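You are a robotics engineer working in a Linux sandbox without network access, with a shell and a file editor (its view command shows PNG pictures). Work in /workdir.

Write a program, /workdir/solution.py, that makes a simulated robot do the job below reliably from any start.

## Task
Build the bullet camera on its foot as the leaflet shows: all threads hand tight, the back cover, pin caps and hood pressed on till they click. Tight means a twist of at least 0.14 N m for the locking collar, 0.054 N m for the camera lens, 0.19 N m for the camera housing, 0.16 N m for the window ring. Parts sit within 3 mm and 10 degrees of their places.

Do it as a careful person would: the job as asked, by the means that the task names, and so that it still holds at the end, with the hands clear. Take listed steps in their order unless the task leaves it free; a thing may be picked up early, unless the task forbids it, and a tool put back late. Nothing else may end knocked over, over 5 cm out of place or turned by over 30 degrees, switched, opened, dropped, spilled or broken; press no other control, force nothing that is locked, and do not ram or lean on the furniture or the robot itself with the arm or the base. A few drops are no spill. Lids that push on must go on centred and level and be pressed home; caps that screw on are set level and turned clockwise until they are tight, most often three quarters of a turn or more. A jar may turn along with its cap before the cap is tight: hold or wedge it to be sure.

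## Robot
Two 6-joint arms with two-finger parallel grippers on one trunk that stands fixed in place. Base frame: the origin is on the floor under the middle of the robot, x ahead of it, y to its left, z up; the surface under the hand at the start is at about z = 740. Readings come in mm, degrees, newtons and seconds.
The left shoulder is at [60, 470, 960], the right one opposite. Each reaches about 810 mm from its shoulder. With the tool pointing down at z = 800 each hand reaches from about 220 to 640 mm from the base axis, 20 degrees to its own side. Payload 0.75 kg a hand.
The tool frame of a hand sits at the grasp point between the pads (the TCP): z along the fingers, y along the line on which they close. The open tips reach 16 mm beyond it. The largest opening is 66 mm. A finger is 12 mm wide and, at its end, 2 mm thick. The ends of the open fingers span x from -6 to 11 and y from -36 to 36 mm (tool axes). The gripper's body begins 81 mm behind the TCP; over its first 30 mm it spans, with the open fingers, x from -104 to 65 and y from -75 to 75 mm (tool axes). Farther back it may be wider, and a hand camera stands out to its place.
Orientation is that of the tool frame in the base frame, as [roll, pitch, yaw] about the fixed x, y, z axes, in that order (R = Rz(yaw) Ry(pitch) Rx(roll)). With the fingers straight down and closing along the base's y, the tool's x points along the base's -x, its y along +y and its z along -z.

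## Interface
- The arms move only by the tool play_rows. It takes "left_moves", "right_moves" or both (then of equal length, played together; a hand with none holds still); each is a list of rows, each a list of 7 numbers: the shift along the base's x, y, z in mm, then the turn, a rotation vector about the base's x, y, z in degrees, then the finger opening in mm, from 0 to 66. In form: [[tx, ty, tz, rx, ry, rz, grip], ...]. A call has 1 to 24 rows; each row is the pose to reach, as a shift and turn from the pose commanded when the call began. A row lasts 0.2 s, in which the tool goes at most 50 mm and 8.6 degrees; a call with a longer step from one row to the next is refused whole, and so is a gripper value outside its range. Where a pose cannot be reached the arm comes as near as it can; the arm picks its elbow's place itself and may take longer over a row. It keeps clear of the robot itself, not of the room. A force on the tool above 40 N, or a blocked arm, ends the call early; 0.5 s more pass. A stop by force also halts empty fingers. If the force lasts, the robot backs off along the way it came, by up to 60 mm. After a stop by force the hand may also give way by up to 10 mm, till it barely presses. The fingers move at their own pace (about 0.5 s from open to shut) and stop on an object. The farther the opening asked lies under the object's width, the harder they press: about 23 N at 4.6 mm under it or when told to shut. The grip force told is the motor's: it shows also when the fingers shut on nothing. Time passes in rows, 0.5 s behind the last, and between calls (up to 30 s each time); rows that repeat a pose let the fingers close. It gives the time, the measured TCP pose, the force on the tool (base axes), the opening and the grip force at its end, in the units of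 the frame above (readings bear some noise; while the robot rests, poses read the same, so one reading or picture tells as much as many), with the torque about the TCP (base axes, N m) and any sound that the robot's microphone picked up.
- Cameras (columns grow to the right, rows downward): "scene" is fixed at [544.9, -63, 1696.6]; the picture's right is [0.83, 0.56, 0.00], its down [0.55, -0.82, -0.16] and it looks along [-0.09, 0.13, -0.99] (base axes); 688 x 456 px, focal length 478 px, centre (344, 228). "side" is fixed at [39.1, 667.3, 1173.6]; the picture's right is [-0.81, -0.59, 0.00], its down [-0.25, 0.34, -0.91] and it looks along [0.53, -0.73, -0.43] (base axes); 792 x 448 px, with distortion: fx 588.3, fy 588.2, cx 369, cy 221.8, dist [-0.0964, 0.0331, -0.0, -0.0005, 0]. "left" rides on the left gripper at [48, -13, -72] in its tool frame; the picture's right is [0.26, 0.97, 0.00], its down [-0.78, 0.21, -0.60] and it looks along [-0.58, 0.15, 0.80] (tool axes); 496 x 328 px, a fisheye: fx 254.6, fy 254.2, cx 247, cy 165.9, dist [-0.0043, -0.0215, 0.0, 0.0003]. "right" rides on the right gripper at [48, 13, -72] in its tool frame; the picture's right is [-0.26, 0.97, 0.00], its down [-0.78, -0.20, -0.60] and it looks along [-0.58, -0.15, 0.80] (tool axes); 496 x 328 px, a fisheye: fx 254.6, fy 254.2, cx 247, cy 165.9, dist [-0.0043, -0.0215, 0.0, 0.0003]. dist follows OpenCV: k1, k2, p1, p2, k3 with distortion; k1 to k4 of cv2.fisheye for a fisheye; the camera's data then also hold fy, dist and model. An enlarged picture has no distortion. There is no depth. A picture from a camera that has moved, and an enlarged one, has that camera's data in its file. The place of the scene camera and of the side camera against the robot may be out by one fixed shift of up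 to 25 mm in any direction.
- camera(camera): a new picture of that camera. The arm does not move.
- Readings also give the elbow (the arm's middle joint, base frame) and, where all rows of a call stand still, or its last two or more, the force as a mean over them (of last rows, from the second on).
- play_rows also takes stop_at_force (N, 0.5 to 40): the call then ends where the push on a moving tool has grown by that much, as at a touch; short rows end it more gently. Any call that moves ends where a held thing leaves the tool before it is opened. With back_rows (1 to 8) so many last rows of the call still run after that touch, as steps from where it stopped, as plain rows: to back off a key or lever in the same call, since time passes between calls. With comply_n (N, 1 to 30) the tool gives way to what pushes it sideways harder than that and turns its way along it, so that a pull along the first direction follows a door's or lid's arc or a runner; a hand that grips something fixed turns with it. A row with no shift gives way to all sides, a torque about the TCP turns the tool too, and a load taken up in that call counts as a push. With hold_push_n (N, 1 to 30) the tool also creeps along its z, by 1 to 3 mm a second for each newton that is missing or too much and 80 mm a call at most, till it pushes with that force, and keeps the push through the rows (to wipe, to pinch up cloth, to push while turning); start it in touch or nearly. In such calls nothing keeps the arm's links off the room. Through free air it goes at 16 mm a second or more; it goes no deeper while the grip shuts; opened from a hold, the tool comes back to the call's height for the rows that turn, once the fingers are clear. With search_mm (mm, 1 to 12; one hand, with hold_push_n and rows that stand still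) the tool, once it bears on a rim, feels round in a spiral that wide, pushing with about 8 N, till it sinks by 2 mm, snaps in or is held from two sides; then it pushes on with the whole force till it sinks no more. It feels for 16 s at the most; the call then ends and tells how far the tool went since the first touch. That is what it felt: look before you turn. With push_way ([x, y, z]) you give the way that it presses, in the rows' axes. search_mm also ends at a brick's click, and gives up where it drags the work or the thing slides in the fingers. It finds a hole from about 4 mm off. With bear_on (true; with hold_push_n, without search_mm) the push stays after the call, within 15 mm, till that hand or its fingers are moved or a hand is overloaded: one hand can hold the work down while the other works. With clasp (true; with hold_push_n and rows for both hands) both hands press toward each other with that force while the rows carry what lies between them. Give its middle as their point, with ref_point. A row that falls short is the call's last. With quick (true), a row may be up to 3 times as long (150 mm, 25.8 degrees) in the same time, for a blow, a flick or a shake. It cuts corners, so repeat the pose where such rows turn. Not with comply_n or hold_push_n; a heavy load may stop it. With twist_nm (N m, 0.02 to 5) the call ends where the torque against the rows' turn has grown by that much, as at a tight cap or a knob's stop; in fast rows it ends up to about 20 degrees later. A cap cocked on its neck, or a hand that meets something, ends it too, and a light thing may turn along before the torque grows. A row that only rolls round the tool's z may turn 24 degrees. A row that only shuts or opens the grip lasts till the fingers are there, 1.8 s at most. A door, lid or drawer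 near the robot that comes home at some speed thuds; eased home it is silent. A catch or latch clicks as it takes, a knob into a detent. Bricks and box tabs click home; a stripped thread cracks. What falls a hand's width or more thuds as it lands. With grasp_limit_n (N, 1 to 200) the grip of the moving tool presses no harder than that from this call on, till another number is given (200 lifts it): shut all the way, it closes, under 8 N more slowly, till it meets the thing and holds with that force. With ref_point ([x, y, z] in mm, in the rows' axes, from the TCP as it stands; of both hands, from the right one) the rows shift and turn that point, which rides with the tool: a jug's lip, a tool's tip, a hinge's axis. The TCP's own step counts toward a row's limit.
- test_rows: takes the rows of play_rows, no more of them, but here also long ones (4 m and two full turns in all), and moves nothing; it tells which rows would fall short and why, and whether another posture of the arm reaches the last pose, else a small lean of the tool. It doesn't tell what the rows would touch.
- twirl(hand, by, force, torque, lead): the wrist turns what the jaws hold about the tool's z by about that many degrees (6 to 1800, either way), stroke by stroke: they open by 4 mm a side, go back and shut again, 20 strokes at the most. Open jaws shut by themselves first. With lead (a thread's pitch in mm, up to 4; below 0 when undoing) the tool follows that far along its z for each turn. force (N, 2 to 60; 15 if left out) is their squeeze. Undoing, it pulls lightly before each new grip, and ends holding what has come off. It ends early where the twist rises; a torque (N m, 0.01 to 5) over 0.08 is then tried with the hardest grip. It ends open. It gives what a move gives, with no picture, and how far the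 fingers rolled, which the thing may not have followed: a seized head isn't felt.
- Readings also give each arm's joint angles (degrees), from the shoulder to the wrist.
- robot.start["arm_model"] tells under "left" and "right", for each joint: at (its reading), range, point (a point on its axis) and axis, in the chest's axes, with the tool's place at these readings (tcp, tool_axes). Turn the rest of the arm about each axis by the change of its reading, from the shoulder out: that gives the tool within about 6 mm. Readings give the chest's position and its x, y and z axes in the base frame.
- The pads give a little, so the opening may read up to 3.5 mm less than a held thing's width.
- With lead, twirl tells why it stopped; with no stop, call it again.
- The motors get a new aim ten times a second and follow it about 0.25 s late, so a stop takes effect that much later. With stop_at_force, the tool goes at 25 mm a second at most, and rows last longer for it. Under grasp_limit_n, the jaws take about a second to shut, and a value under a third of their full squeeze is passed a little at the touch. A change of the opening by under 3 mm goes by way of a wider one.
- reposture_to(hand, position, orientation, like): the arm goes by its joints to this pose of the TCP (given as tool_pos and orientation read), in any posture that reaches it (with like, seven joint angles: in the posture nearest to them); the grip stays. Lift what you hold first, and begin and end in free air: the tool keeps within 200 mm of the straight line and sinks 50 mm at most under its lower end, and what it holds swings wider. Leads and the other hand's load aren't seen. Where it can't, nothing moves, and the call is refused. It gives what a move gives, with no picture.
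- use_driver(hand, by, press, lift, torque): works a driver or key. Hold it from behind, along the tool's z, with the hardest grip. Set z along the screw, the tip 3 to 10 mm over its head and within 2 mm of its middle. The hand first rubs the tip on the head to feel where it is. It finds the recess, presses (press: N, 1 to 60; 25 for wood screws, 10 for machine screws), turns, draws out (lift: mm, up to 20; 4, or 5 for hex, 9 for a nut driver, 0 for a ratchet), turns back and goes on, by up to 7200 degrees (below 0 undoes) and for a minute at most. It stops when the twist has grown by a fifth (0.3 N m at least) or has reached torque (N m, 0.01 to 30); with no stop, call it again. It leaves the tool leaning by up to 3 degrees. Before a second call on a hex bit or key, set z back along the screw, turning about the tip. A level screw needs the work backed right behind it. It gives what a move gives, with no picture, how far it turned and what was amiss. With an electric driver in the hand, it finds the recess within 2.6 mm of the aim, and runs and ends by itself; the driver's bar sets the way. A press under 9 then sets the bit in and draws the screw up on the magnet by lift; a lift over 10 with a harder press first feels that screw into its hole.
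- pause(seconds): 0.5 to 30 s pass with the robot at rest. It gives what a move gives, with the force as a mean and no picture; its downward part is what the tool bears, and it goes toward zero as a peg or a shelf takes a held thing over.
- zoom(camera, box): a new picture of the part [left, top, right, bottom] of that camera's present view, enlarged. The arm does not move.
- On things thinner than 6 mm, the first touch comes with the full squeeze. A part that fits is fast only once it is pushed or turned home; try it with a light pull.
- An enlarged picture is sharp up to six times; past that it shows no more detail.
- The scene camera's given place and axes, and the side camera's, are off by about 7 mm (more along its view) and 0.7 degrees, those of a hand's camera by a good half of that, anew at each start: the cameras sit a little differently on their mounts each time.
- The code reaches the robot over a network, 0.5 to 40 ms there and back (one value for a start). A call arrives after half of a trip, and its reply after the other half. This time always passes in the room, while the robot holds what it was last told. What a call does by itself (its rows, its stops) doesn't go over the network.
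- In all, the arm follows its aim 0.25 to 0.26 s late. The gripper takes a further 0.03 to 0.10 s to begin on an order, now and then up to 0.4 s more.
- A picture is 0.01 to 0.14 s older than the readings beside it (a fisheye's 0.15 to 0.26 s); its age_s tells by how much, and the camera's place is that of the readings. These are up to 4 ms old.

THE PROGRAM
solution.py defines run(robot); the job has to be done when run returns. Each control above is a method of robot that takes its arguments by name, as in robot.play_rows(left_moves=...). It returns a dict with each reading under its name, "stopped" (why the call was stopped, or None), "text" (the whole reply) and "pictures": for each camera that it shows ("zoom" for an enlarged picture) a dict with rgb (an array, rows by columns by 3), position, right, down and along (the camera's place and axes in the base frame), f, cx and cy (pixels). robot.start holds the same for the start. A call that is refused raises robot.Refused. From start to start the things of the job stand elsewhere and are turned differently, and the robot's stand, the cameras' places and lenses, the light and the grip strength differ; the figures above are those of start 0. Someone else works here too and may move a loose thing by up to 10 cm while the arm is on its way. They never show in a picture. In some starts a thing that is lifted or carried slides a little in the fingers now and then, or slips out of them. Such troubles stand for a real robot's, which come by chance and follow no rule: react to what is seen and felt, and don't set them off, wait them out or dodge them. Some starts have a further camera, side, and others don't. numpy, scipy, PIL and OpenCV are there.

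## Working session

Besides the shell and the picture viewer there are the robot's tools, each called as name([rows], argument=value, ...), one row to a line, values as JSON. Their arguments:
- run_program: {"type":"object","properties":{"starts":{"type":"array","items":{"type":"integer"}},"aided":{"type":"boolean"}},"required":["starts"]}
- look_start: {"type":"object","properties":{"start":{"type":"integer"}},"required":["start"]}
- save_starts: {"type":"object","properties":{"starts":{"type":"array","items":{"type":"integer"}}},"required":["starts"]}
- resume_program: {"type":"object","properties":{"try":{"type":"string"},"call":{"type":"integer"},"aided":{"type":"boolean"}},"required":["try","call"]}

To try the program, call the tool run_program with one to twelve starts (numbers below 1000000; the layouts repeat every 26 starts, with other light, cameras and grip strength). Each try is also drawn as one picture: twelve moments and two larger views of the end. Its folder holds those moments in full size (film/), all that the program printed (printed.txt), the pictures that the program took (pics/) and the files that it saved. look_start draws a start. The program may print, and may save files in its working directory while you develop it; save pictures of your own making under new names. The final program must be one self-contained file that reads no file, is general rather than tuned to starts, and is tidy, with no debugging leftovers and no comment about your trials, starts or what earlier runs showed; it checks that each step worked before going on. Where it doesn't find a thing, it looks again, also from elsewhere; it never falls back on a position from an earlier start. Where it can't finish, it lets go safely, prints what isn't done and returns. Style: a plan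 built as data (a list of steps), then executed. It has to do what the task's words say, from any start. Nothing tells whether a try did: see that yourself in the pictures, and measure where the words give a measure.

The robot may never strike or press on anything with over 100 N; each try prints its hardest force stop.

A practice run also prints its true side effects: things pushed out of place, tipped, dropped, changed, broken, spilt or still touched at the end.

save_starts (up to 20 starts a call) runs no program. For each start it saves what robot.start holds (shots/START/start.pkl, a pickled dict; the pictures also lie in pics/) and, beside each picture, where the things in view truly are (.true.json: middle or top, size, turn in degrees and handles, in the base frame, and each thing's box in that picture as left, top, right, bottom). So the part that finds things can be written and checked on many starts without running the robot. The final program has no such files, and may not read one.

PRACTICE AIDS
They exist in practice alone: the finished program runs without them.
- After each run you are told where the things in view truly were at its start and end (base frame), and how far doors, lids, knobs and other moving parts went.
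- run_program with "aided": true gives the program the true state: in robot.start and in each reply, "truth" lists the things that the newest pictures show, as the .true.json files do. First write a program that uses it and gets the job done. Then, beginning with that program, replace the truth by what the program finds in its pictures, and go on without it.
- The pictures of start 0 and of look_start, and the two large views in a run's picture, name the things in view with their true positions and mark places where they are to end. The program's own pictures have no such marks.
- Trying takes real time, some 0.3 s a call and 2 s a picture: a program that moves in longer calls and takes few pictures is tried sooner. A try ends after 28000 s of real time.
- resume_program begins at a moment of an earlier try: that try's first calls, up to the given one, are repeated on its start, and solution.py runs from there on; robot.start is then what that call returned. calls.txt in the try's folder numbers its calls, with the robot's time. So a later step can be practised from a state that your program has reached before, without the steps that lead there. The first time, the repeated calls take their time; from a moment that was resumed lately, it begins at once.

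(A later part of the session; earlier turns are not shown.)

```bash
cd /workdir; wc -l src/*.py; cat src/l_fitting.py
```

```text
    90 src/a_maths.py
   164 src/b_shapes.py
   109 src/c_parts.py
   207 src/d_vision.py
    61 src/e_kinematics.py
    94 src/f_calibration.py
    46 src/g_gripper.py
   262 src/h_arm.py
   131 src/i_bench.py
   120 src/j_planning.py
   247 src/j_seeing.py
    81 src/k1_bench.py
   121 src/k2_finding.py
   244 src/k3_handling.py
   460 src/l_fitting.py
    49 src/m_plan.py
    11 src/z_run.py
  2497 total
# ---------------------------------------------------------------- putting parts on

@dataclass(frozen=True)
class Step:
    """One part of the leaflet. Heights are those of the part's lowest face over the mat."""
    kind: str
    finish: str                             # "slide", "click" or "screw"
    seat: float
    entry: float                            # where it first has to be centred
    free: float                             # how far down the fingers bring it
    onto: tuple                             # the parts by which it is centred
    slack: float = 0.6                      # how well, in mm
    at: tuple = (0, 0)
    pitch: float = 0.0
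    tight: float = 0.0                      # the twist that is asked, in N m
    squeeze: float = 0.0                    # N with which the fingers slip at about twice that twist
    button: tuple = ()                      # where on the part a fingertip presses it home


class Strokes:
    """Turns a part about its upright axis with a leaning hand.

    The foot is loose in its nest, so a stroke must never rise. It is rehearsed in free air, piece
    by piece, and each piece is trimmed by what it missed; on the part it runs a little lower.
    Fingers that slip round a tight part would roll it aside, so a stroke ends where the part
    resists, and the next few are short.
    """

    def __init__(self, step, arm, tilt, first, last):
        self.step, self.arm, self.tilt = step, arm, tilt
        self.yaws = np.linspace(first, last, (first - last) // 7 + 2)
        self.advance = 0.85 * step.pitch * (first - last) / 360
        self.trims = None                   # what each piece, and the way back, is shifted by
        self.drags = None                   # the twist that the joints' friction shows at the end of each piece
        self.rehearsed = False
        self.squeeze = step.squeeze
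        self.twists = []                    # what each stroke on the part met at its end

    @property
    def resisted(self):
        """How many of the last strokes met more than the twist that is asked, and more than friction can feign."""
        return sum(twist > max(1.2 * self.step.tight, 0.15) for twist in self.twists[-4:])

    def tools(self, point):
        return np.array([pose(point) @ grasp_pose(0, yaw, self.tilt) for yaw in self.yaws])

    def pieces(self, point):
        """The commands of a stroke, cut where the shoulder turns back, and with a short first piece."""
        path = self.arm.model.joints(self.tools(point))
        commands, _ = self.arm.aims(list(path), PLAY * np.sign(path[1] - path[0]), path[0])
        turning = path[:, 1].argmin()
        self.arm.command = self.arm.steady
        return np.split(np.array(commands[1:]), [3, turning] if 4 < turning < len(path) - 2 else [3])

    def play(self, commands, shift, **options):
        self.arm.play(list(pose(self.arm.model.base[:3, :3].T @ shift) @ commands), **options)

    def rehearse(self, point):
        """Learn the trims some way over the point, and come down to it."""
        arm, point = self.arm, point + 12 * UP
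        arm.glide(self.tools(point)[0])
        arm.steady, self.trims, self.drags = arm.command, np.zeros((4, 3)), np.zeros(3)
        for _ in range(2):
            for i, commands in enumerate(self.pieces(point)):
                self.play(commands, self.trims[i])
                dbg("swing", False, i, 0, -arm.miss(point), self.trims[i], arm.width, arm.reading("moment")[2])
                self.trims[i] += 0.8 * arm.miss(point)
                self.drags[i] += arm.reading("moment")[2] / 2
            self.swing_back(point)
        arm.glide(self.tools(point - 9 * UP)[0])
        self.rehearsed = True

    def swing(self, point):
        """Turn the gripped part; returns the share of a stroke that was made."""
        arm, rows = self.arm, 0
        for i, commands in enumerate(self.pieces(point)[:1 if self.resisted else None]):
            self.play(commands, self.trims[i] - 2.5 * UP, twist_nm=1.2 * self.step.tight)
            miss, twist = arm.miss(point), arm.reading("moment")[2] - self.drags[i]
            dbg("swing", True, i, int(bool(arm.reply["stopped"])), -miss, self.trims[i], arm.width, twist)
            if arm.reply["stopped"]:
                self.rehearsed = False      # after a stop it is not known where the joints are aimed
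                break
            rows += len(commands)
            self.trims[i] += np.r_[0.3 * miss[:2], min(miss[2] + 1, 0)]
            if miss[2] < -3 or twist > 0.13:
                break
        self.twists.append(np.inf if arm.reply["stopped"] else twist)
        return rows / (len(self.yaws) - 1)

    def swing_back(self, point):
        tools, trim = self.tools(point)[::-1], self.trims[-1]
        tools[:, :3, 3] += np.linspace(0, 1, len(tools))[:, None] * trim
        path = self.arm.model.joints(tools)
        self.arm.follow(list(path[min(norm(path - self.arm.q, axis=1).argmin() + 1, len(path) - 1):]), pace=1.2)
        trim += 0.5 * np.clip(self.arm.miss(point), -3, 3)

    def make(self, point):
        """Grip the part at that point of its axis, turn it and swing back; returns the share of a stroke that was made."""
        arm, kind = self.arm, self.step.kind
        if not arm.settle(point, across=1.3, band=(-1.2, 1.2)):
            raise Trouble(f"the fingers do not get to the {kind}")
        arm.close(self.squeeze)
        gripped = abs(arm.width - KINDS[kind].width) < 3.5 and abs(arm.miss(point)[2]) < 4
        share = self.swing(point) if gripped else 0
        arm.grip(opening_for(kind, 9))
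        if gripped:
            self.swing_back(point)
        return share


class Builder(Handler):
    """Puts the parts on, one by one."""

    placed = None                           # the part that lies on the camera and is not yet fast
    tries = 0                               # how often it was tried to get that part home

    def sight_stack(self, arm, step, point, size):
        """Look at a point near the foot with both hands; returns the pictures and the foot's pose for this arm."""
        arm.shift(np.zeros(3))
        own, side = views = [arm.view(point, size), self.other(arm).view(point - 12 * UP, size + 12)]
        side.screens += own.screens
        side.slop = 2.5, 2.5
        parts, shape = [p for p in self.parts if p.fitted and p.kind in step.onto], Shape()
        for part in parts:
            shape.include(part.shape, inv(parts[-1].T) @ part.T)
        for search in (4, 10):
            found = fit(shape, views, parts[-1].T, (search / 3, search / 3, 0.8, 0.4, 0.4, 1), search, self.screens(*parts))
            if found.share > 0.6:
                break
        side.T = pose(-found.shifts[1]) @ side.T
        own.slop = side.slop = 0.03, 1.2
        dbg("stack", shape, found, parts[-1].T, views)
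        if found.share < 0.4:
            raise Trouble("the camera's body is not where it was")
        seen = found.T @ inv(parts[-1].T) @ self.site
        site = pose((*seen[:2, 3], 0)) @ turn(z=yaw_of(seen))
        for part in self.parts:
            if part.fitted or part is self.placed:
                part.T = site @ inv(self.site) @ part.T
        self.site = site
        return views, seen

    def sight_placed(self, arm, step, doubtful=False):
        """Look at the part that lies on the camera; returns the foot's pose, and the part's pose on the foot."""
        part = self.placed
        views, foot = self.sight_stack(arm, step, part.middle - UP * 4, 40 + 0.2 * length(part.kind))
        T, others = foot @ inv(self.site) @ part.T, self.screens(part)
        sigma = 0.8, 0.8, 2, 2, 2, 2 if KINDS[part.kind].symmetry else 0.01
        found = fit(part.shape, views, T, sigma, 2, others)
        if found.share < 0.6:
            heights = np.arange(step.seat - 2, step.entry + 2, 0.5)[:, None]
            _, T = match(part.kind, views, T[:3, :3], apply(foot, (*step.at, 0) + UP * heights), others, 4)
            found = max(found, fit(part.shape, views, T, sigma, 2, others), key=lambda f: f.share)
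        dbg("placed", part.kind, found, part.T, views)
        if found.share * (min(1, 0.4 + colour_share(part.kind, views, found.T)) if doubtful else 1) < 0.4:
            raise Lost(f"the {part.kind} is not where it was put")
        part.T = self.site @ inv(foot) @ found.T
        return foot, inv(foot) @ found.T

    def next_leg(self, step, parts, relay=False):
        """The cheapest next carry for any of those parts on its way to the step's seat."""
        seat = self.site @ pose((*step.at, step.seat))
        finish = holds(self.arms, step.kind, lift(step.free - step.seat) @ seat, self.terrain(*parts),
                       step.entry - step.free + 20, [4]).costs
        finish[:, :len(TILTS)] += np.select([TILTS >= 15, abs(TILTS + 32) < 15], [0, 6], np.inf)[:, None]
        legs = []
        for part in parts:
            options, alike = [], part.kind == "spacer" and part.T[2, 2] < 0.7      # either end of a spacer may be its top
            for T in [part.T] + [end_for_end(part.kind, part.T)] * int(alike):
                part.T = T
                options.append((self.plan(part, seat, finish, relay), T))
            leg, part.T = min(options, key=lambda option: option[0].cost)
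            legs.append(leg)
        return min(legs, key=lambda leg: leg.cost)

    def loose(self, *kinds):
        return [p for p in self.parts if not p.fitted and p.kind in (kinds or KINDS)]

    def make_way(self, parts):
        """A carry that takes off a neighbour which keeps the fingers from one of those parts; None if there is none."""
        legs = []
        for part, other in itertools.product(parts, self.loose()):
            if other is not part and other.kind not in STANDS and norm(other.middle - part.middle) < 170:
                freed = self.holds(part, part.T, self.terrain(part, other)).costs.min()
                if np.isfinite(freed):
                    leg = self.next_leg(last_step(other.kind), [other], relay=True)
                    if np.isfinite(leg.cost) and norm((leg.goal - other.T)[:2, 3]) > 25:
                        legs.append((freed + leg.cost, leg))
        return min(legs, key=lambda option: option[0], default=(0, None))[1]

    def any_leg(self, step, parts):
        """The next carry of one of those parts or, at need, of a neighbour that is in the way; None if there is none."""
        near = cdist(self.clutter, [part.middle for part in parts]).min(1) < 200
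        for height in CLUTTER:
            self.clutter[near, 2] = height
            leg = self.next_leg(step, parts)
            leg = leg if np.isfinite(leg.cost) else self.make_way(parts)
            if leg:
                break
        return leg

    def next_clearing(self):
        """A carry that moves out a part which the growing camera would put out of reach; None if there is no such part."""
        legs, shut_in = [], []
        for part in self.loose(*set(KINDS) - set(STANDS)):
            step = last_step(part.kind)
            stack = [Part(s.kind, self.site @ pose((*s.at, s.seat))) for s in PLAN[:PLAN.index(step)]]
            later = self.holds(part, part.T, Terrain([p for p in self.parts if p is not part] + stack, self.clutter)).costs.min()
            if later > 8 and later >= self.holds(part, part.T, self.terrain(part)).costs.min() + 4:
                legs.append(self.next_leg(step, [part], relay=True))
                shut_in += [part] * (not np.isfinite(legs[-1].cost))
        if len(legs) > len(shut_in):
            return min(legs, key=lambda leg: leg.cost)
        return self.make_way(shut_in)

    def clear_ahead(self):
        """Bring within easy reach whatever could not be taken later on."""
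        for _ in range(10):
            leg = self.next_clearing()
            if leg:
                if self.pick(leg):
                    self.set_down(leg.arm, leg.goal)
            elif not any(self.sweep(p) for p in self.loose() if p.rolls and not self.any_leg(last_step(p.kind), [p])):
                return

    def fetch(self, step, parts):
        """Get one of those parts into a hand that can put it on; returns the arm and the part's seat on the foot."""
        if not parts:
            raise Lost(f"no {step.kind} is in sight")
        for _ in range(9):
            leg = self.any_leg(step, parts)
            if leg is None and not any(self.sweep(part) for part in parts):
                raise Trouble(f"no hand can take the {step.kind}")
            if leg and self.pick(leg):
                if leg.last:
                    return leg.arm, inv(self.site) @ leg.goal
                self.set_down(leg.arm, leg.goal)
        raise Trouble(f"the {step.kind} could not be brought into a fit grasp")

    def hover(self, arm, step, seat):
        """Hold the part level over its entry; returns the pose of its seat as seen."""
        part, goal = arm.held, self.site @ seat
        for i in range(4):
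            tools = [lift(z - step.seat) @ goal @ inv(arm.hold) for z in (step.entry + 12, step.free)]
            if not within_limits(arm, np.array(tools), 4):
                raise Trouble(f"the {part.kind} has turned too far in the fingers")
            self.travel(arm, tools[0])
            self.watch(arm, tools)
            if i == 0:
                self.sight(arm)
            views, foot = self.sight_stack(arm, step, goal[:3, 3] + UP * (step.entry - step.seat), 32 + 0.4 * length(part.kind))
            self.measure_held(arm, views)
            goal = foot @ seat
            if norm(gap(part.T, goal)[3:]) < 1.8 + 0.4 * i:
                break
        return goal

    def descend(self, arm, step, seat, goal):
        """Lower the held part towards its seat and look; returns the seat as seen, and how far the part is off it."""
        point = arm.hold[:3, 3]
        arm.lower(goal[:3, 3] + UP * (step.free - step.seat), point, sweep=1.2, tries=8)
        views, foot = self.sight_stack(arm, step, apply(arm.T, point), 48)
        self.measure_held(arm, views)
        dbg("inserted", gap(foot @ seat, arm.held.T))
        return foot @ seat, gap(foot @ seat, arm.held.T)

    def insert(self, arm, step, seat):
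        """Lead the held part in, down to where the fingers may leave it; returns the pose of its seat as seen.

        A part that has entered is not drawn off again if that can be helped, as it could lift the camera out of its nest.
        """
        for _ in range(7):
            goal = self.hover(arm, step, seat)
            point, entry = arm.hold[:3, 3], goal[:3, 3] + UP * (step.entry - step.seat)
            arm.settle(entry + 7 * UP, point, across=1.5, band=(-3, 6), tries=5)
            arm.settle(entry + 3 * UP, point, across=step.slack, band=(-1.5, 1.5))
            for last in (False, False, True):
                goal, off = self.descend(arm, step, seat, goal)
                height, tilt = step.seat + off[2], norm(off[3:5])
                rim = height + KINDS[step.kind].width / 2 * np.radians(max(tilt - 4, 0))
                if rim > step.entry - 0.4 or norm(off[:2]) > 3.2:
                    break
                if height < step.free + 2.5 or last and step.finish != "screw" and height < step.entry - 4:
                    return goal
                if tilt > 3:
                    arm.glide(nudged(arm.held.T, np.r_[-off[:2], 1.5, -off[3:5] * min(1, 6 / tilt), 0]) @ inv(arm.hold))
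                arm.settle(goal[:3, 3] + UP * (off[2] + 1.5), arm.hold[:3, 3], across=step.slack, tries=4)
            arm.glide(lift(step.entry - height + 8) @ arm.T)
        raise Trouble(f"the {step.kind} does not go in")

    @property
    def caught(self):
        return self.sounds[-1:] == ["snap"]

    def click(self, arm, goal, point, most):
        """Press straight down with a point of the tool, harder and harder, till a catch is heard."""
        for force in range(3, most + 1, 3):
            if not self.caught:
                q = arm.model.joints(pose(arm.miss(goal, point) * (1, 1, 0)) @ arm.T)
                arm.play([arm.bearing(q, force, point)] * 3)
                dbg("press", force, -arm.miss(goal, point), arm.reading("force"), self.sounds)
        arm.play([arm.bearing(arm.q, 1.5, point)] * 2)

    def press(self, step):
        """Press the placed part home with the shut fingertips: at the step's button, or where its rim is highest."""
        part, terrain = self.placed, self.terrain()
        rim = cloud(part.kind)[norm(cloud(part.kind)[:, :2], axis=1) > KINDS[part.kind].width / 2 - 1.5]
        button, rows = step.button or rim[apply(part.T, rim)[:, 2].argmax()], (TILTS >= 15) & (TILTS <= 45)
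        poses = (pose(apply(part.T, button)) @ TURNS[rows] @ pose(GRIP - TIP)).reshape(-1, 4, 4)
        costs = [np.maximum(strain(arm, poses), strain(arm, lift(20) @ poses)) + 12 * (1 + poses[:, 2, 2])
                 + 20 * (terrain.room(lift(1.5) @ poses, 0) == 0) for arm in self.arms]
        hand, best = np.unravel_index(np.argmin(costs), np.shape(costs))
        arm = self.arms[hand]
        arm.grip(0, grasp_limit_n=FULL)
        self.travel(arm, lift(12) @ poses[best])
        self.watch(arm, [arm.T, poses[best]])
        foot, placed = self.sight_placed(arm, step)
        point, home = apply(foot @ placed, button), apply(foot @ pose((*step.at, step.seat)), button)
        arm.settle(point + 3 * UP, TIP, across=0.7, band=(-1.5, 1.5))
        arm.lower(np.r_[point[:2], min(point[2] - 1, home[2] + 1)], TIP, tries=1)
        self.click(arm, point, TIP, 21 if step.finish == "click" else 3)
        arm.glide(lift(15) @ arm.T)
        arm.grip(opening_for(part.kind))
        return arm

    def stroke_plan(self, step):
        """The longest strokes round the placed part that an arm can make with ease."""
        terrain, options = self.terrain(self.placed), []
        poses = pose(self.site[:3, 3]) @ lift(step.seat + KINDS[step.kind].height) @ TURNS
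        for arm, (tilt, row) in itertools.product(self.arms, zip(TILTS, poses)):
            if 10 <= tilt <= 45:
                costs = np.maximum(strain(arm, row), strain(arm, lift(14) @ row))
                fine = costs < 4.2
                room = terrain.room(row[fine], opening_for(step.kind, 9))
                costs[fine] += 3 * (room < 3)
                fine[fine] = room > 0
                for first, count in itertools.product(np.flatnonzero(fine), range(4, 12)):
                    span = (first - np.arange(count + 1)) % len(YAWS)
                    if fine[span].all():
                        worth = count - 0.7 * costs[span].mean() - 0.7 * costs[span].max() - (tilt / 25) ** 2
                        options.append((worth, arm, tilt, YAWS[first], YAWS[first] - 10 * count))
        if not options:
            raise Trouble(f"no hand can turn the {step.kind}")
        return Strokes(step, *max(options, key=lambda option: option[0])[1:])

    def screw(self, step):
        """Turn the placed part in strokes till it is down and has twice resisted, or the fingers only slip on it."""
        part, height, strokes = self.placed, KINDS[step.kind].height, self.stroke_plan(step)
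        arm, point, advance = strokes.arm, apply(part.T, UP * height), strokes.advance
        dbg("strokes", arm.hand, strokes.tilt, strokes.yaws[0], strokes.yaws[-1])
        arm.opening = opening_for(step.kind, 9)
        self.travel(arm, strokes.tools(point + 12 * UP)[0])
        self.watch(arm, strokes.tools(point))
        strokes.rehearse(point)
        before, made, idle = np.inf, 0, 0
        for _ in range(24):
            foot, placed = self.sight_placed(arm, step)
            left = placed[2, 3] - step.seat
            part.T = self.site @ lift(placed[2, 3])
            idle = idle + made * advance if before - left < 0.4 * made * advance else 0
            tight = strokes.resisted > 1 + (left > 1.3) or idle > 1.5 + 2 * (left > 1.3)
            dbg("thread", left, idle, strokes.resisted)
            if tight:
                break
            if idle and left < 1.3 and max(strokes.twists[-3:], default=0) < 1.5 * step.tight:
                strokes.squeeze = min(1.2 * strokes.squeeze, 1.5 * step.squeeze)
            before, made = left, 0
            for depth in np.clip(np.arange(0, 0.8, advance), 0, max(left, 0)):
                point = apply(foot @ placed, UP * (height - depth))
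                if not strokes.rehearsed:
                    strokes.rehearse(point)
                made += strokes.make(point)
                if strokes.resisted > 1:
                    break
        arm.glide(within_reach(arm, lift(length(part.kind) - height + 15) @ arm.T))
        if left > 2 or not tight:
            raise Trouble(f"the {part.kind} does not run down its thread")

    def leave_on_camera(self, arm):
        self.placed = arm.held
        self.let_go(arm, 8, 14)

    def bring(self, step, parts):
        """Fetch one of those parts, lead it in and let go of it."""
        self.placed, self.tries = None, 0
        arm, seat = self.fetch(step, parts)
        self.sounds.clear()
        goal = self.insert(arm, step, seat)
        if step.finish == "click" and KINDS[step.kind].width > 20:
            self.click(arm, goal[:3, 3], arm.hold[:3, 3], 15)
        self.leave_on_camera(arm)
        self.placed.T = self.site @ seat @ lift(0 if step.finish == "slide" or self.caught else step.free - step.seat)
        return arm

    def put_on(self, step):
        """Do one step of the leaflet, or what is left of it."""
        arm = self.face_stack(step) if self.placed else self.bring(step, self.loose(step.kind))
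        part, seat, self.tries = self.placed, pose((*step.at, step.seat)), self.tries + 1
        _, placed = self.sight_placed(arm, step)
        upside_down = step.kind == "collar" and self.tries == 1 and placed[2, 3] < step.seat + 1     # it fell past its thread
        if upside_down or self.tries > 2 and placed[2, 3] > (step.seat if step.finish == "slide" else step.free) + 1.5:
            part.T = end_for_end(part.kind, part.T) if upside_down else part.T
            self.bring(step, [part])
            raise Trouble(f"the {part.kind} had to be put on anew")
        if step.finish == "screw":
            self.screw(step)
        else:
            if norm(gap(seat, placed)[:3]) > 2.5 or step.finish == "click" and not self.caught:
                _, placed = self.sight_placed(self.press(step), step)
            off = gap(seat, placed)
            if norm(off[:3]) > 2.5 or step.finish == "click" and not self.caught and off[2] > 0.5:
                raise Trouble(f"the {part.kind} is not down on its seat")
        part.T = self.site @ seat @ turn(z=yaw_of(placed))
        part.fitted, self.placed = True, None

    def face_stack(self, step):
        """Bring both hands to where they see the step's place; returns the nearer one."""
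        point = self.site[:3, 3] + UP * step.seat
        arm = min(self.arms, key=lambda arm: norm(arm.model.base[:3, 3] - point))
        arm.opening = WIDEST
        eye = within_reach(arm, eye_pose(arm, point + 20 * UP, 190, heading(arm, point), 29, 25))
        self.travel(arm, eye)
        self.watch(arm, [eye])
        self.sight(arm)
        return arm

    def stand_back(self, arm, step):
        """Empty a hand and take it away. A part that has entered its place stays there."""
        if not arm.held:
            arm.grip(max(opening_for(step.kind, 8), int(arm.width)))
        else:
            arm.held.T = arm.T @ arm.hold
            if self.on_camera(arm.held) and arm.held.T[2, 3] < step.entry - 1:
                self.leave_on_camera(arm)
            else:
                self.put_aside(arm)
        self.park(arm)

    def recover(self, step, attempt):
        """After a mishap: empty the hands, and find out anew where everything is."""
        for arm in sorted(self.arms, key=lambda arm: arm.T[2, 3]):
            self.stand_back(arm, step)
        if self.placed:
            with contextlib.suppress(Lost):
                self.sight_placed(self.face_stack(step), step, doubtful=True)
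                return
        self.placed = None
        self.survey(attempt)
        if step.kind in self.missing():
            self.seek_on_stack(step)

    def seek_on_stack(self, step):
        """See whether the step's part lies on the camera."""
        self.placed = Part(step.kind, self.site @ pose((*step.at, step.free)))
        self.parts.append(self.placed)
        try:
            self.sight_placed(self.face_stack(step), step, doubtful=True)
        except Lost:
            self.parts.remove(self.placed)
            self.placed = None
```

```bash
cd /workdir; cat src/m_plan.py src/z_run.py src/h_arm.py
```

```text
# ---------------------------------------------------------------- the job

BODY = ("foot", "collar", "cover")
PLAN = [
    Step("collar", "screw", seat=30, entry=42, free=36, onto=("foot",), slack=0.4, pitch=1.5, tight=0.14, squeeze=19),
    Step("cover", "click", seat=26, entry=42, free=28, onto=("foot", "collar"), slack=0.3, button=(0, 0, 41)),
    Step("seal", "slide", seat=56, entry=66, free=63, onto=BODY, slack=0.5),
    Step("power", "slide", seat=67, entry=102, free=75, onto=BODY),
    Step("spacer", "slide", seat=68.6, entry=102, free=86, onto=BODY, at=PINS[0]),
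    Step("spacer", "slide", seat=68.6, entry=102, free=86, onto=BODY, at=PINS[1]),
    Step("sensor", "slide", seat=79.6, entry=102, free=83, onto=BODY),
    Step("spacer", "slide", seat=81.2, entry=102, free=90, onto=BODY, at=PINS[0]),
    Step("spacer", "slide", seat=81.2, entry=102, free=90, onto=BODY, at=PINS[1]),
    Step("lens", "screw", seat=83.8, entry=89.6, free=86.5, onto=("sensor",), slack=0.3, pitch=1, tight=0.054, squeeze=15),
    Step("infrared", "slide", seat=92.4, entry=109.8, free=95, onto=BODY, slack=0.5),
    Step("cap", "click", seat=94.5, entry=102, free=96.5, onto=BODY, at=PINS[0], slack=0.5, button=(0, 0, 12)),
    Step("cap", "click", seat=94.5, entry=102, free=96.5, onto=BODY, at=PINS[1], slack=0.5, button=(0, 0, 12)),
    Step("housing", "screw", seat=60.4, entry=106.5, free=64.3, onto=BODY, slack=0.8, pitch=1.5, tight=0.19, squeeze=16),
    Step("window", "screw", seat=108.7, entry=114.4, free=112.3, onto=("housing",), slack=0.4, pitch=1.5, tight=0.16, squeeze=14),
    Step("hood", "click", seat=98.5, entry=124.7, free=101.5, onto=("housing", "window"), slack=0.4, button=(-28.4, 0, 28.5)),
]
ATTEMPTS = 8
MISHAPS = Trouble, ValueError, IndexError   # the latter two where a picture or a search leaves nothing to compute with


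def last_step(kind):
    return [step for step in PLAN if step.kind == kind][-1]


def carry_out(builder, step):
    """Do a step, and after a mishap sort things out and try again."""
    for attempt in range(ATTEMPTS):
        try:
            if attempt:
                builder.recover(step, attempt)
            if step is PLAN[0]:
                builder.clear_ahead()
            return builder.put_on(step)
        except MISHAPS as trouble:
            print(f"{step.kind}: {trouble}")
            dbg("TROUBLE", trouble, traceback.format_exc() if not isinstance(trouble, Trouble) else "")
    raise Trouble(f"the {step.kind} could not be put on")


def leave(builder, step):
    """Lay down what the hands hold, and take them away from the work."""
    for arm in sorted(builder.arms, key=lambda arm: arm.T[2, 3]):
        with contextlib.suppress(*MISHAPS):
            builder.stand_back(arm, step)
def run(robot):
    builder, done = Builder(robot), 0
    try:
        builder.take_stock()
        for step in PLAN:
            carry_out(builder, step)
            done += 1
        print("The camera is built.")
    except MISHAPS as trouble:
        print(f"Stopped: {trouble}. Not put on: {', '.join(step.kind for step in PLAN[done:])}.")
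    leave(builder, PLAN[min(done, len(PLAN) - 1)])
# ---------------------------------------------------------------- one arm

PLAY = np.array([0.31, 0.88, 0.45, 0.14, 0.11, 0.29])   # how far friction lets each joint trail its aim
DROOP = np.array([0, 0.165, 0.19, 0.5, 0.5, 0])         # degrees of sag for each N m
GIVE = np.array([0.165, 0.165, 0.19, 0.5, 0.5, 1.0])
GRIND = np.array([7, 24, 9, 2, 2, 1.3])
SPREAD, DOUBT, EFFORT, LIMIT, SLACK, TWIST, UPRIGHT = 0.45, 0.1 * PLAY, 0.03, 0.07, 0.06, 0.05, 1.3
CHANCE = np.vstack([np.zeros(6), np.random.default_rng(0).normal(size=(400, 6))])


class Trouble(Exception):
    """A step did not work out."""


class Lost(Trouble):
    """A part is not where it was thought to be."""


class Unclear(Trouble):
    """A picture does not show how a part is held."""


class Arm:
    """Moves one arm in the kit's frame, allowing for the sag and the play of its joints."""

    def __init__(self, robot, hand, sounds):
        self.robot, self.hand, self.side = robot, hand, 1 if hand == "left" else -1
        self.shoulder = pose((60, 470 * self.side, 960))
        self.sounds = sounds
        self.note(robot.start)
        self.lens = robot.start["pictures"][hand]
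        self.mount0 = inv(self.read) @ inv(self.shoulder) @ camera_pose(self.lens)
        self.model = Calibration(self.side, self.shoulder, self.mount0)
        self.command = forward(self.q - self.sag(self.q), self.side)[0]
        self.steady = self.command          # the same, but left alone when the joints' leads are guessed anew
        self.park = inverse(inv(self.shoulder) @ tool_pose((330, 440 * self.side, 1020), 0, 0), self.side)
        self.opening = WIDEST
        self.held, self.hold = None, None   # the part in the fingers, and its pose in the tool's frame
        self.span = 0.0                     # how wide it is between them

    def ask(self, control, **arguments):
        try:
            return getattr(self.robot, control)(**arguments)
        except self.robot.Refused as refusal:
            raise Trouble(f"the robot refused: {refusal}") from None

    def note(self, reply):
        self.reply = reply
        self.sounds += re.findall("snap|pop", reply.get("heard") or "")
        R = Rotation.from_euler("xyz", self.reading("orientation"), degrees=True).as_matrix()
        self.read = inv(self.shoulder) @ pose(self.reading("tool_pos"), R)
        self.q = inverse(self.read, self.side)
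        self.joints = self.reading("joint angles")[[0, 1, 3, 4, 5, 6]]
        self.width = float(self.reading("grip_width"))

    def reading(self, name):
        return np.array(self.reply[f"{self.hand}_{name}"], float)

    def sag(self, q):
        return DROOP * loads(q, self.side)

    @property
    def T(self):
        return self.model.tool(self.q)

    @property
    def lead(self):
        """How far each joint's aim is ahead of the joint, its sag aside."""
        return inverse(self.command, self.side) - self.joints + self.sag(self.joints)

    def assume(self, lead):
        """Take these for the joints' leads, and the command that goes with them for the present one."""
        self.command = forward(self.joints - self.sag(self.joints) + lead, self.side)[0]

    def play(self, commands, **options):
        """Play commanded poses (from the shoulder) as rows."""
        poses = []
        for A, B in zip([self.command, *commands], commands):
            step = gap(A, B)
            count = int(max(norm(step[:3]) / 48, norm(step[3:]) / 8.3)) + 1
            poses += [nudged(A, step * (i + 1) / count) for i in range(count)]
        for first in range(0, len(poses), 24):
            rows = [[*map(float, gap(self.command, T)), float(self.opening)] for T in poses[first:first + 24]]
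            self.note(self.ask("play_rows", **{f"{self.hand}_moves": rows}, **options))
            self.steady = nudged(self.steady, np.array(rows[-1][:6]))
            self.command = poses[first:first + 24][-1]
            if self.reply["stopped"]:
                self.assume(np.zeros(6))
                self.steady = self.command
            if self.held and (self.width < self.span - 5 or "left the tool" in (self.reply["stopped"] or "")):
                part, self.held = self.held, None
                raise Lost(f"the {part.kind} left the fingers")
            if self.reply["stopped"] and not re.search("torque|twist", self.reply["stopped"]):
                raise Trouble(f"the {self.hand} arm was stopped")

    def shift(self, *steps, **options):
        """Rows that only shift, each given from the present command in the kit's axes."""
        self.play([pose(self.model.base[:3, :3].T @ step) @ self.command for step in steps], **options)

    def grip(self, opening, **options):
        self.opening = opening
        self.play([self.command], **options)

    def close(self, squeeze):
        """Shut the fingers; an arm that is still being pulled upwards would rise as they touch."""
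        self.opening = 0
        self.play([self.command if self.lead[1] > 0 else self.bearing(self.q, 0.6)], grasp_limit_n=squeeze)

    def take(self, part, span):
        """Note that the fingers have shut on a part, and so have centred it and squared it to themselves."""
        sides = span == KINDS[part.kind].width
        middle = lift(KINDS[part.kind].height if sides else length(part.kind) / 2)
        T = inv(self.T) @ part.T @ middle
        square = swing(T[:3, 2], T[:3, 2] * ((1, 0, 1) if sides else (0, 1, 0)))
        self.held, self.span, self.hold = part, span, pose(T[:3, 3] * (1, 0, 1), square @ T[:3, :3]) @ inv(middle)

    def aims(self, path, lead, start):
        """Commands that take the joints along a path, each pulled through its play; and the last leads."""
        aims = []
        for before, q in zip([start, *path], path):
            lead = np.clip(lead + 6 * (q - before), -PLAY, PLAY)
            aims.append(q - self.sag(q) + lead)
        return list(forward(np.array(aims), self.side)[0]), lead

    def follow(self, path, pace=1.0):
        """Go through free air along a path of joint readings, gathering speed and losing it gently."""
        path = np.array([self.q, *path])
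        dense = np.vstack([np.linspace(a, b, 12, endpoint=False) for a, b in zip(path, path[1:])] + [path[-1:]])
        poses = forward(dense, self.side)[0]
        steps = np.array([gap(A, B) for A, B in zip(poses, poses[1:])])
        lengths = np.maximum(norm(steps[:, :3], axis=1) / 34, norm(steps[:, 3:], axis=1) / 6.5)
        way = np.r_[0, np.cumsum(lengths + 1e-9)]
        count = int(np.ceil(way[-1] / pace)) + 2
        speed = np.minimum(np.minimum(np.arange(1, count + 1), np.arange(count, 0, -1)), 3)
        marks = np.cumsum(speed) / speed.sum() * way[-1]
        rows = np.stack([np.interp(marks, way, joint) for joint in dense.T], 1)
        commands, lead = self.aims(list(rows), np.clip(self.lead, -PLAY, PLAY), self.q)
        commands[-2] = commands[-2] @ turn(z=2 * self.side * np.copysign(1, lead[5]))  # too small a last turn is ignored
        self.play(commands)
        self.assume(np.where(np.abs(lead) < PLAY, np.clip(self.lead, -PLAY, PLAY), lead))

    def glide(self, goal, pace=1.0):
        """Go through free air on a straight line."""
        start = self.T
        step = gap(start, goal)
        count = int(norm(step[:3]) / 8) + 1
        self.follow([self.model.joints(nudged(start, step * (i + 1) / count)) for i in range(count)], pace)

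    def miss(self, goal, point=GRIP):
        return goal - apply(self.T, point)

    def nudge(self, goal, point=GRIP, band=(-0.5, 0.5), free=True, touching=False):
        """One small shift, chosen so that with the joints' play a point of the tool comes nearest the goal.

        Any height within the band round the goal will do. In free air the joints' answer corrects their
        leads; in touch, what they have beyond their play is taken to bear on the work.
        """
        T, axes, places = forward(self.q, self.side)
        moves = np.radians(np.cross(axes, apply(T, point) - places)) @ self.model.base[:3, :3].T
        per_mm = np.linalg.inv(np.c_[moves, axes])[:3]
        lead = np.clip(self.lead, -PLAY, PLAY) if touching else self.lead
        leads = lead + SPREAD * (CHANCE[:32, :3] @ per_mm) + CHANCE[32:64] * DOUBT
        miss = self.miss(goal, point) - UP * ((self.lead - lead) @ moves)[2]
        wanted = miss + UP * np.clip(-miss[2], *band)
        ways = np.array(list(itertools.product((-1, 0, 1), repeat=3)))
        seeds = (ways * (PLAY[:3] + np.abs(wanted @ per_mm)[:3]) - lead[:3]) @ np.linalg.inv(per_mm[:, :3])
        for spread in (2, 1.2, 0.6, 0.25):
            shifts = (seeds[:, None] + spread * CHANCE[:400 // len(seeds), :3] * (1, 1, 2)).reshape(-1, 3)
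            pulled = leads + (shifts @ per_mm)[:, None]
            moved = pulled - np.clip(pulled, -PLAY, PLAY)
            off = moved @ moves - miss
            off[..., 2] = UPRIGHT * (off[..., 2] - np.clip(off[..., 2], *band))
            costs = (np.square(off).sum(2) + EFFORT * np.square(moved).sum(2)).mean(1)
            costs += TWIST * np.square((moved @ axes).mean(1)).sum(1)
            costs += SLACK * np.square(np.minimum(pulled[..., 1].mean(1) - PLAY[1] + 0.2, 0))
            seeds = shifts[np.argsort(costs)[:max(1, len(seeds) // 4)]]
        before = self.joints
        self.shift(seeds[0], seeds[0])
        if free:
            self.recall_leads(self.joints - before)
        return self.miss(goal, point)

    def recall_leads(self, moved):
        """In free air, a joint that has just moved trails its aim by its play, and none trails it by more."""
        likely = np.where(np.abs(moved) > 0.15, np.sign(moved) * PLAY, np.clip(self.lead, -PLAY, PLAY))
        self.assume(likely + np.clip(0.65 * (self.lead - likely), -LIMIT, LIMIT))

    def settle(self, goal, point=GRIP, across=0.4, band=(-1, 1), tries=14):
        """Nudge till the point is that near the goal sideways, and within the band in height."""
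        for i in range(tries + 1):
            miss = self.miss(goal, point)
            if norm(miss[:2]) < across * (1 + 0.06 * i) and band[0] - 0.03 * i < -miss[2] < band[1] + 0.03 * i:
                dbg("settled", i, -miss)
                return True
            if i < tries:
                self.nudge(goal, point, np.add(band, (0.5, -0.5)))
        dbg("unsettled", -miss)
        return False

    def lower(self, goal, point=GRIP, sweep=0.0, tries=3):
        """Come down to the goal, feeling sweep to all sides where it sticks; returns the height that is left."""
        left, stalls = -self.miss(goal, point)[2], 0
        across = np.degrees(np.arctan2(*self.T[1::-1, 1]))
        top = lowest = left
        for i in range(int(left / 1.2) + 2 * tries + 2):
            if left < 0.7 or stalls > tries:
                break
            aside = sweep * rot(UP * (across + 160 * stalls))[:, 0] * (stalls > 0)
            depth = 1.3 + 1.5 * stalls / tries if stalls else min(left, 2.5)
            before, joints = left, self.joints
            self.nudge(goal + aside + UP * (left - depth), point, (-1, 0), free=False, touching=stalls > 0)
            left = -self.miss(goal, point)[2]
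            starting = i < 4 and left > top - 0.8
            if starting or left > lowest + 0.7 or before - left > depth + 0.5:
                self.recall_leads(self.joints - joints)
            dbg("lower", stalls, -self.miss(goal, point), self.reading("force"))
            stalls = 0 if starting or lowest - left > 0.35 + 0.2 * (stalls > 0) else stalls + 1
            lowest = min(lowest, left)
        return left

    def bearing(self, q, force, point=GRIP):
        """The command under which the arm stays at q and pushes down with that force."""
        T, axes, places = forward(q, self.side)
        torque = (axes * np.cross(apply(T, point) - places, -0.001 * force * UP)).sum(1)
        return forward(q - self.sag(q) + GIVE * torque + PLAY * np.tanh(torque / (0.02 * GRIND)), self.side)[0]

    def view(self, around=None, size=40.0):
        """A picture of the hand's camera, enlarged round a point of the kit's frame if one is given."""
        if around is None:
            picture = self.ask("camera", camera=self.hand)["pictures"][self.hand]
        else:
            lens = self.lens
            point = apply(inv(self.T @ self.model.mount), around)
            limits = np.array(lens["rgb"].shape[1::-1])
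            half = float(np.clip(lens["f"] * size / norm(point), 28, limits.min() / 2))
            middle = np.clip(project(lens, point), half, limits - half)
            box = [float(v) for v in (*(middle - half), *(middle + half))]
            picture = self.ask("zoom", camera=self.hand, box=box)["pictures"]["zoom"]
        self.read = inv(self.shoulder) @ camera_pose(picture) @ inv(self.mount0)
        self.q = inverse(self.read, self.side)
        view = View(picture, self.T @ self.model.mount, [(gripper_shape(round(self.width + bool(self.held)), 0.6), self.T)])
        view.q, view.width = self.q, self.width
        return view

    def skeleton(self, q):
        """Points along the forearm and in the gripper, at each of these joint readings."""
        T, _, places = forward(q, self.side)
        forearm = np.linspace(places[..., 2, :], places[..., 3, :], 6, axis=-2)
        return apply(self.model.base, np.concatenate([forearm, apply_all(T, GRIPPER_CORE)], -2))

    def sight_fingers(self):
        """Learn from the fingers' edges how the camera sits on the gripper."""
        view = self.view(apply(self.T, (0, 0, -2)), 50)
        view.screens, shape, found = [], finger_edges(self.width), []
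        for shift in itertools.product((-6, 0, 6), (-6, 0, 6), (-12, -6, 0, 6, 12)):
            view.T = self.mount0 @ pose(shift)
            found.append(locate(view, shape, np.diag(Calibration.SPREAD[18:]) ** 2, 14, (12, 9, 6, 4, 3, 2.5, 2, 2)))
        best = max(found, key=lambda f: f.share)
        dbg("fingers", self.hand, best.share, gap(self.mount0, best.T))
        if best.share > 0.8:
            self.model.mounts_seen.append((best.T, best.weight / 2))
            self.model.learn()
```

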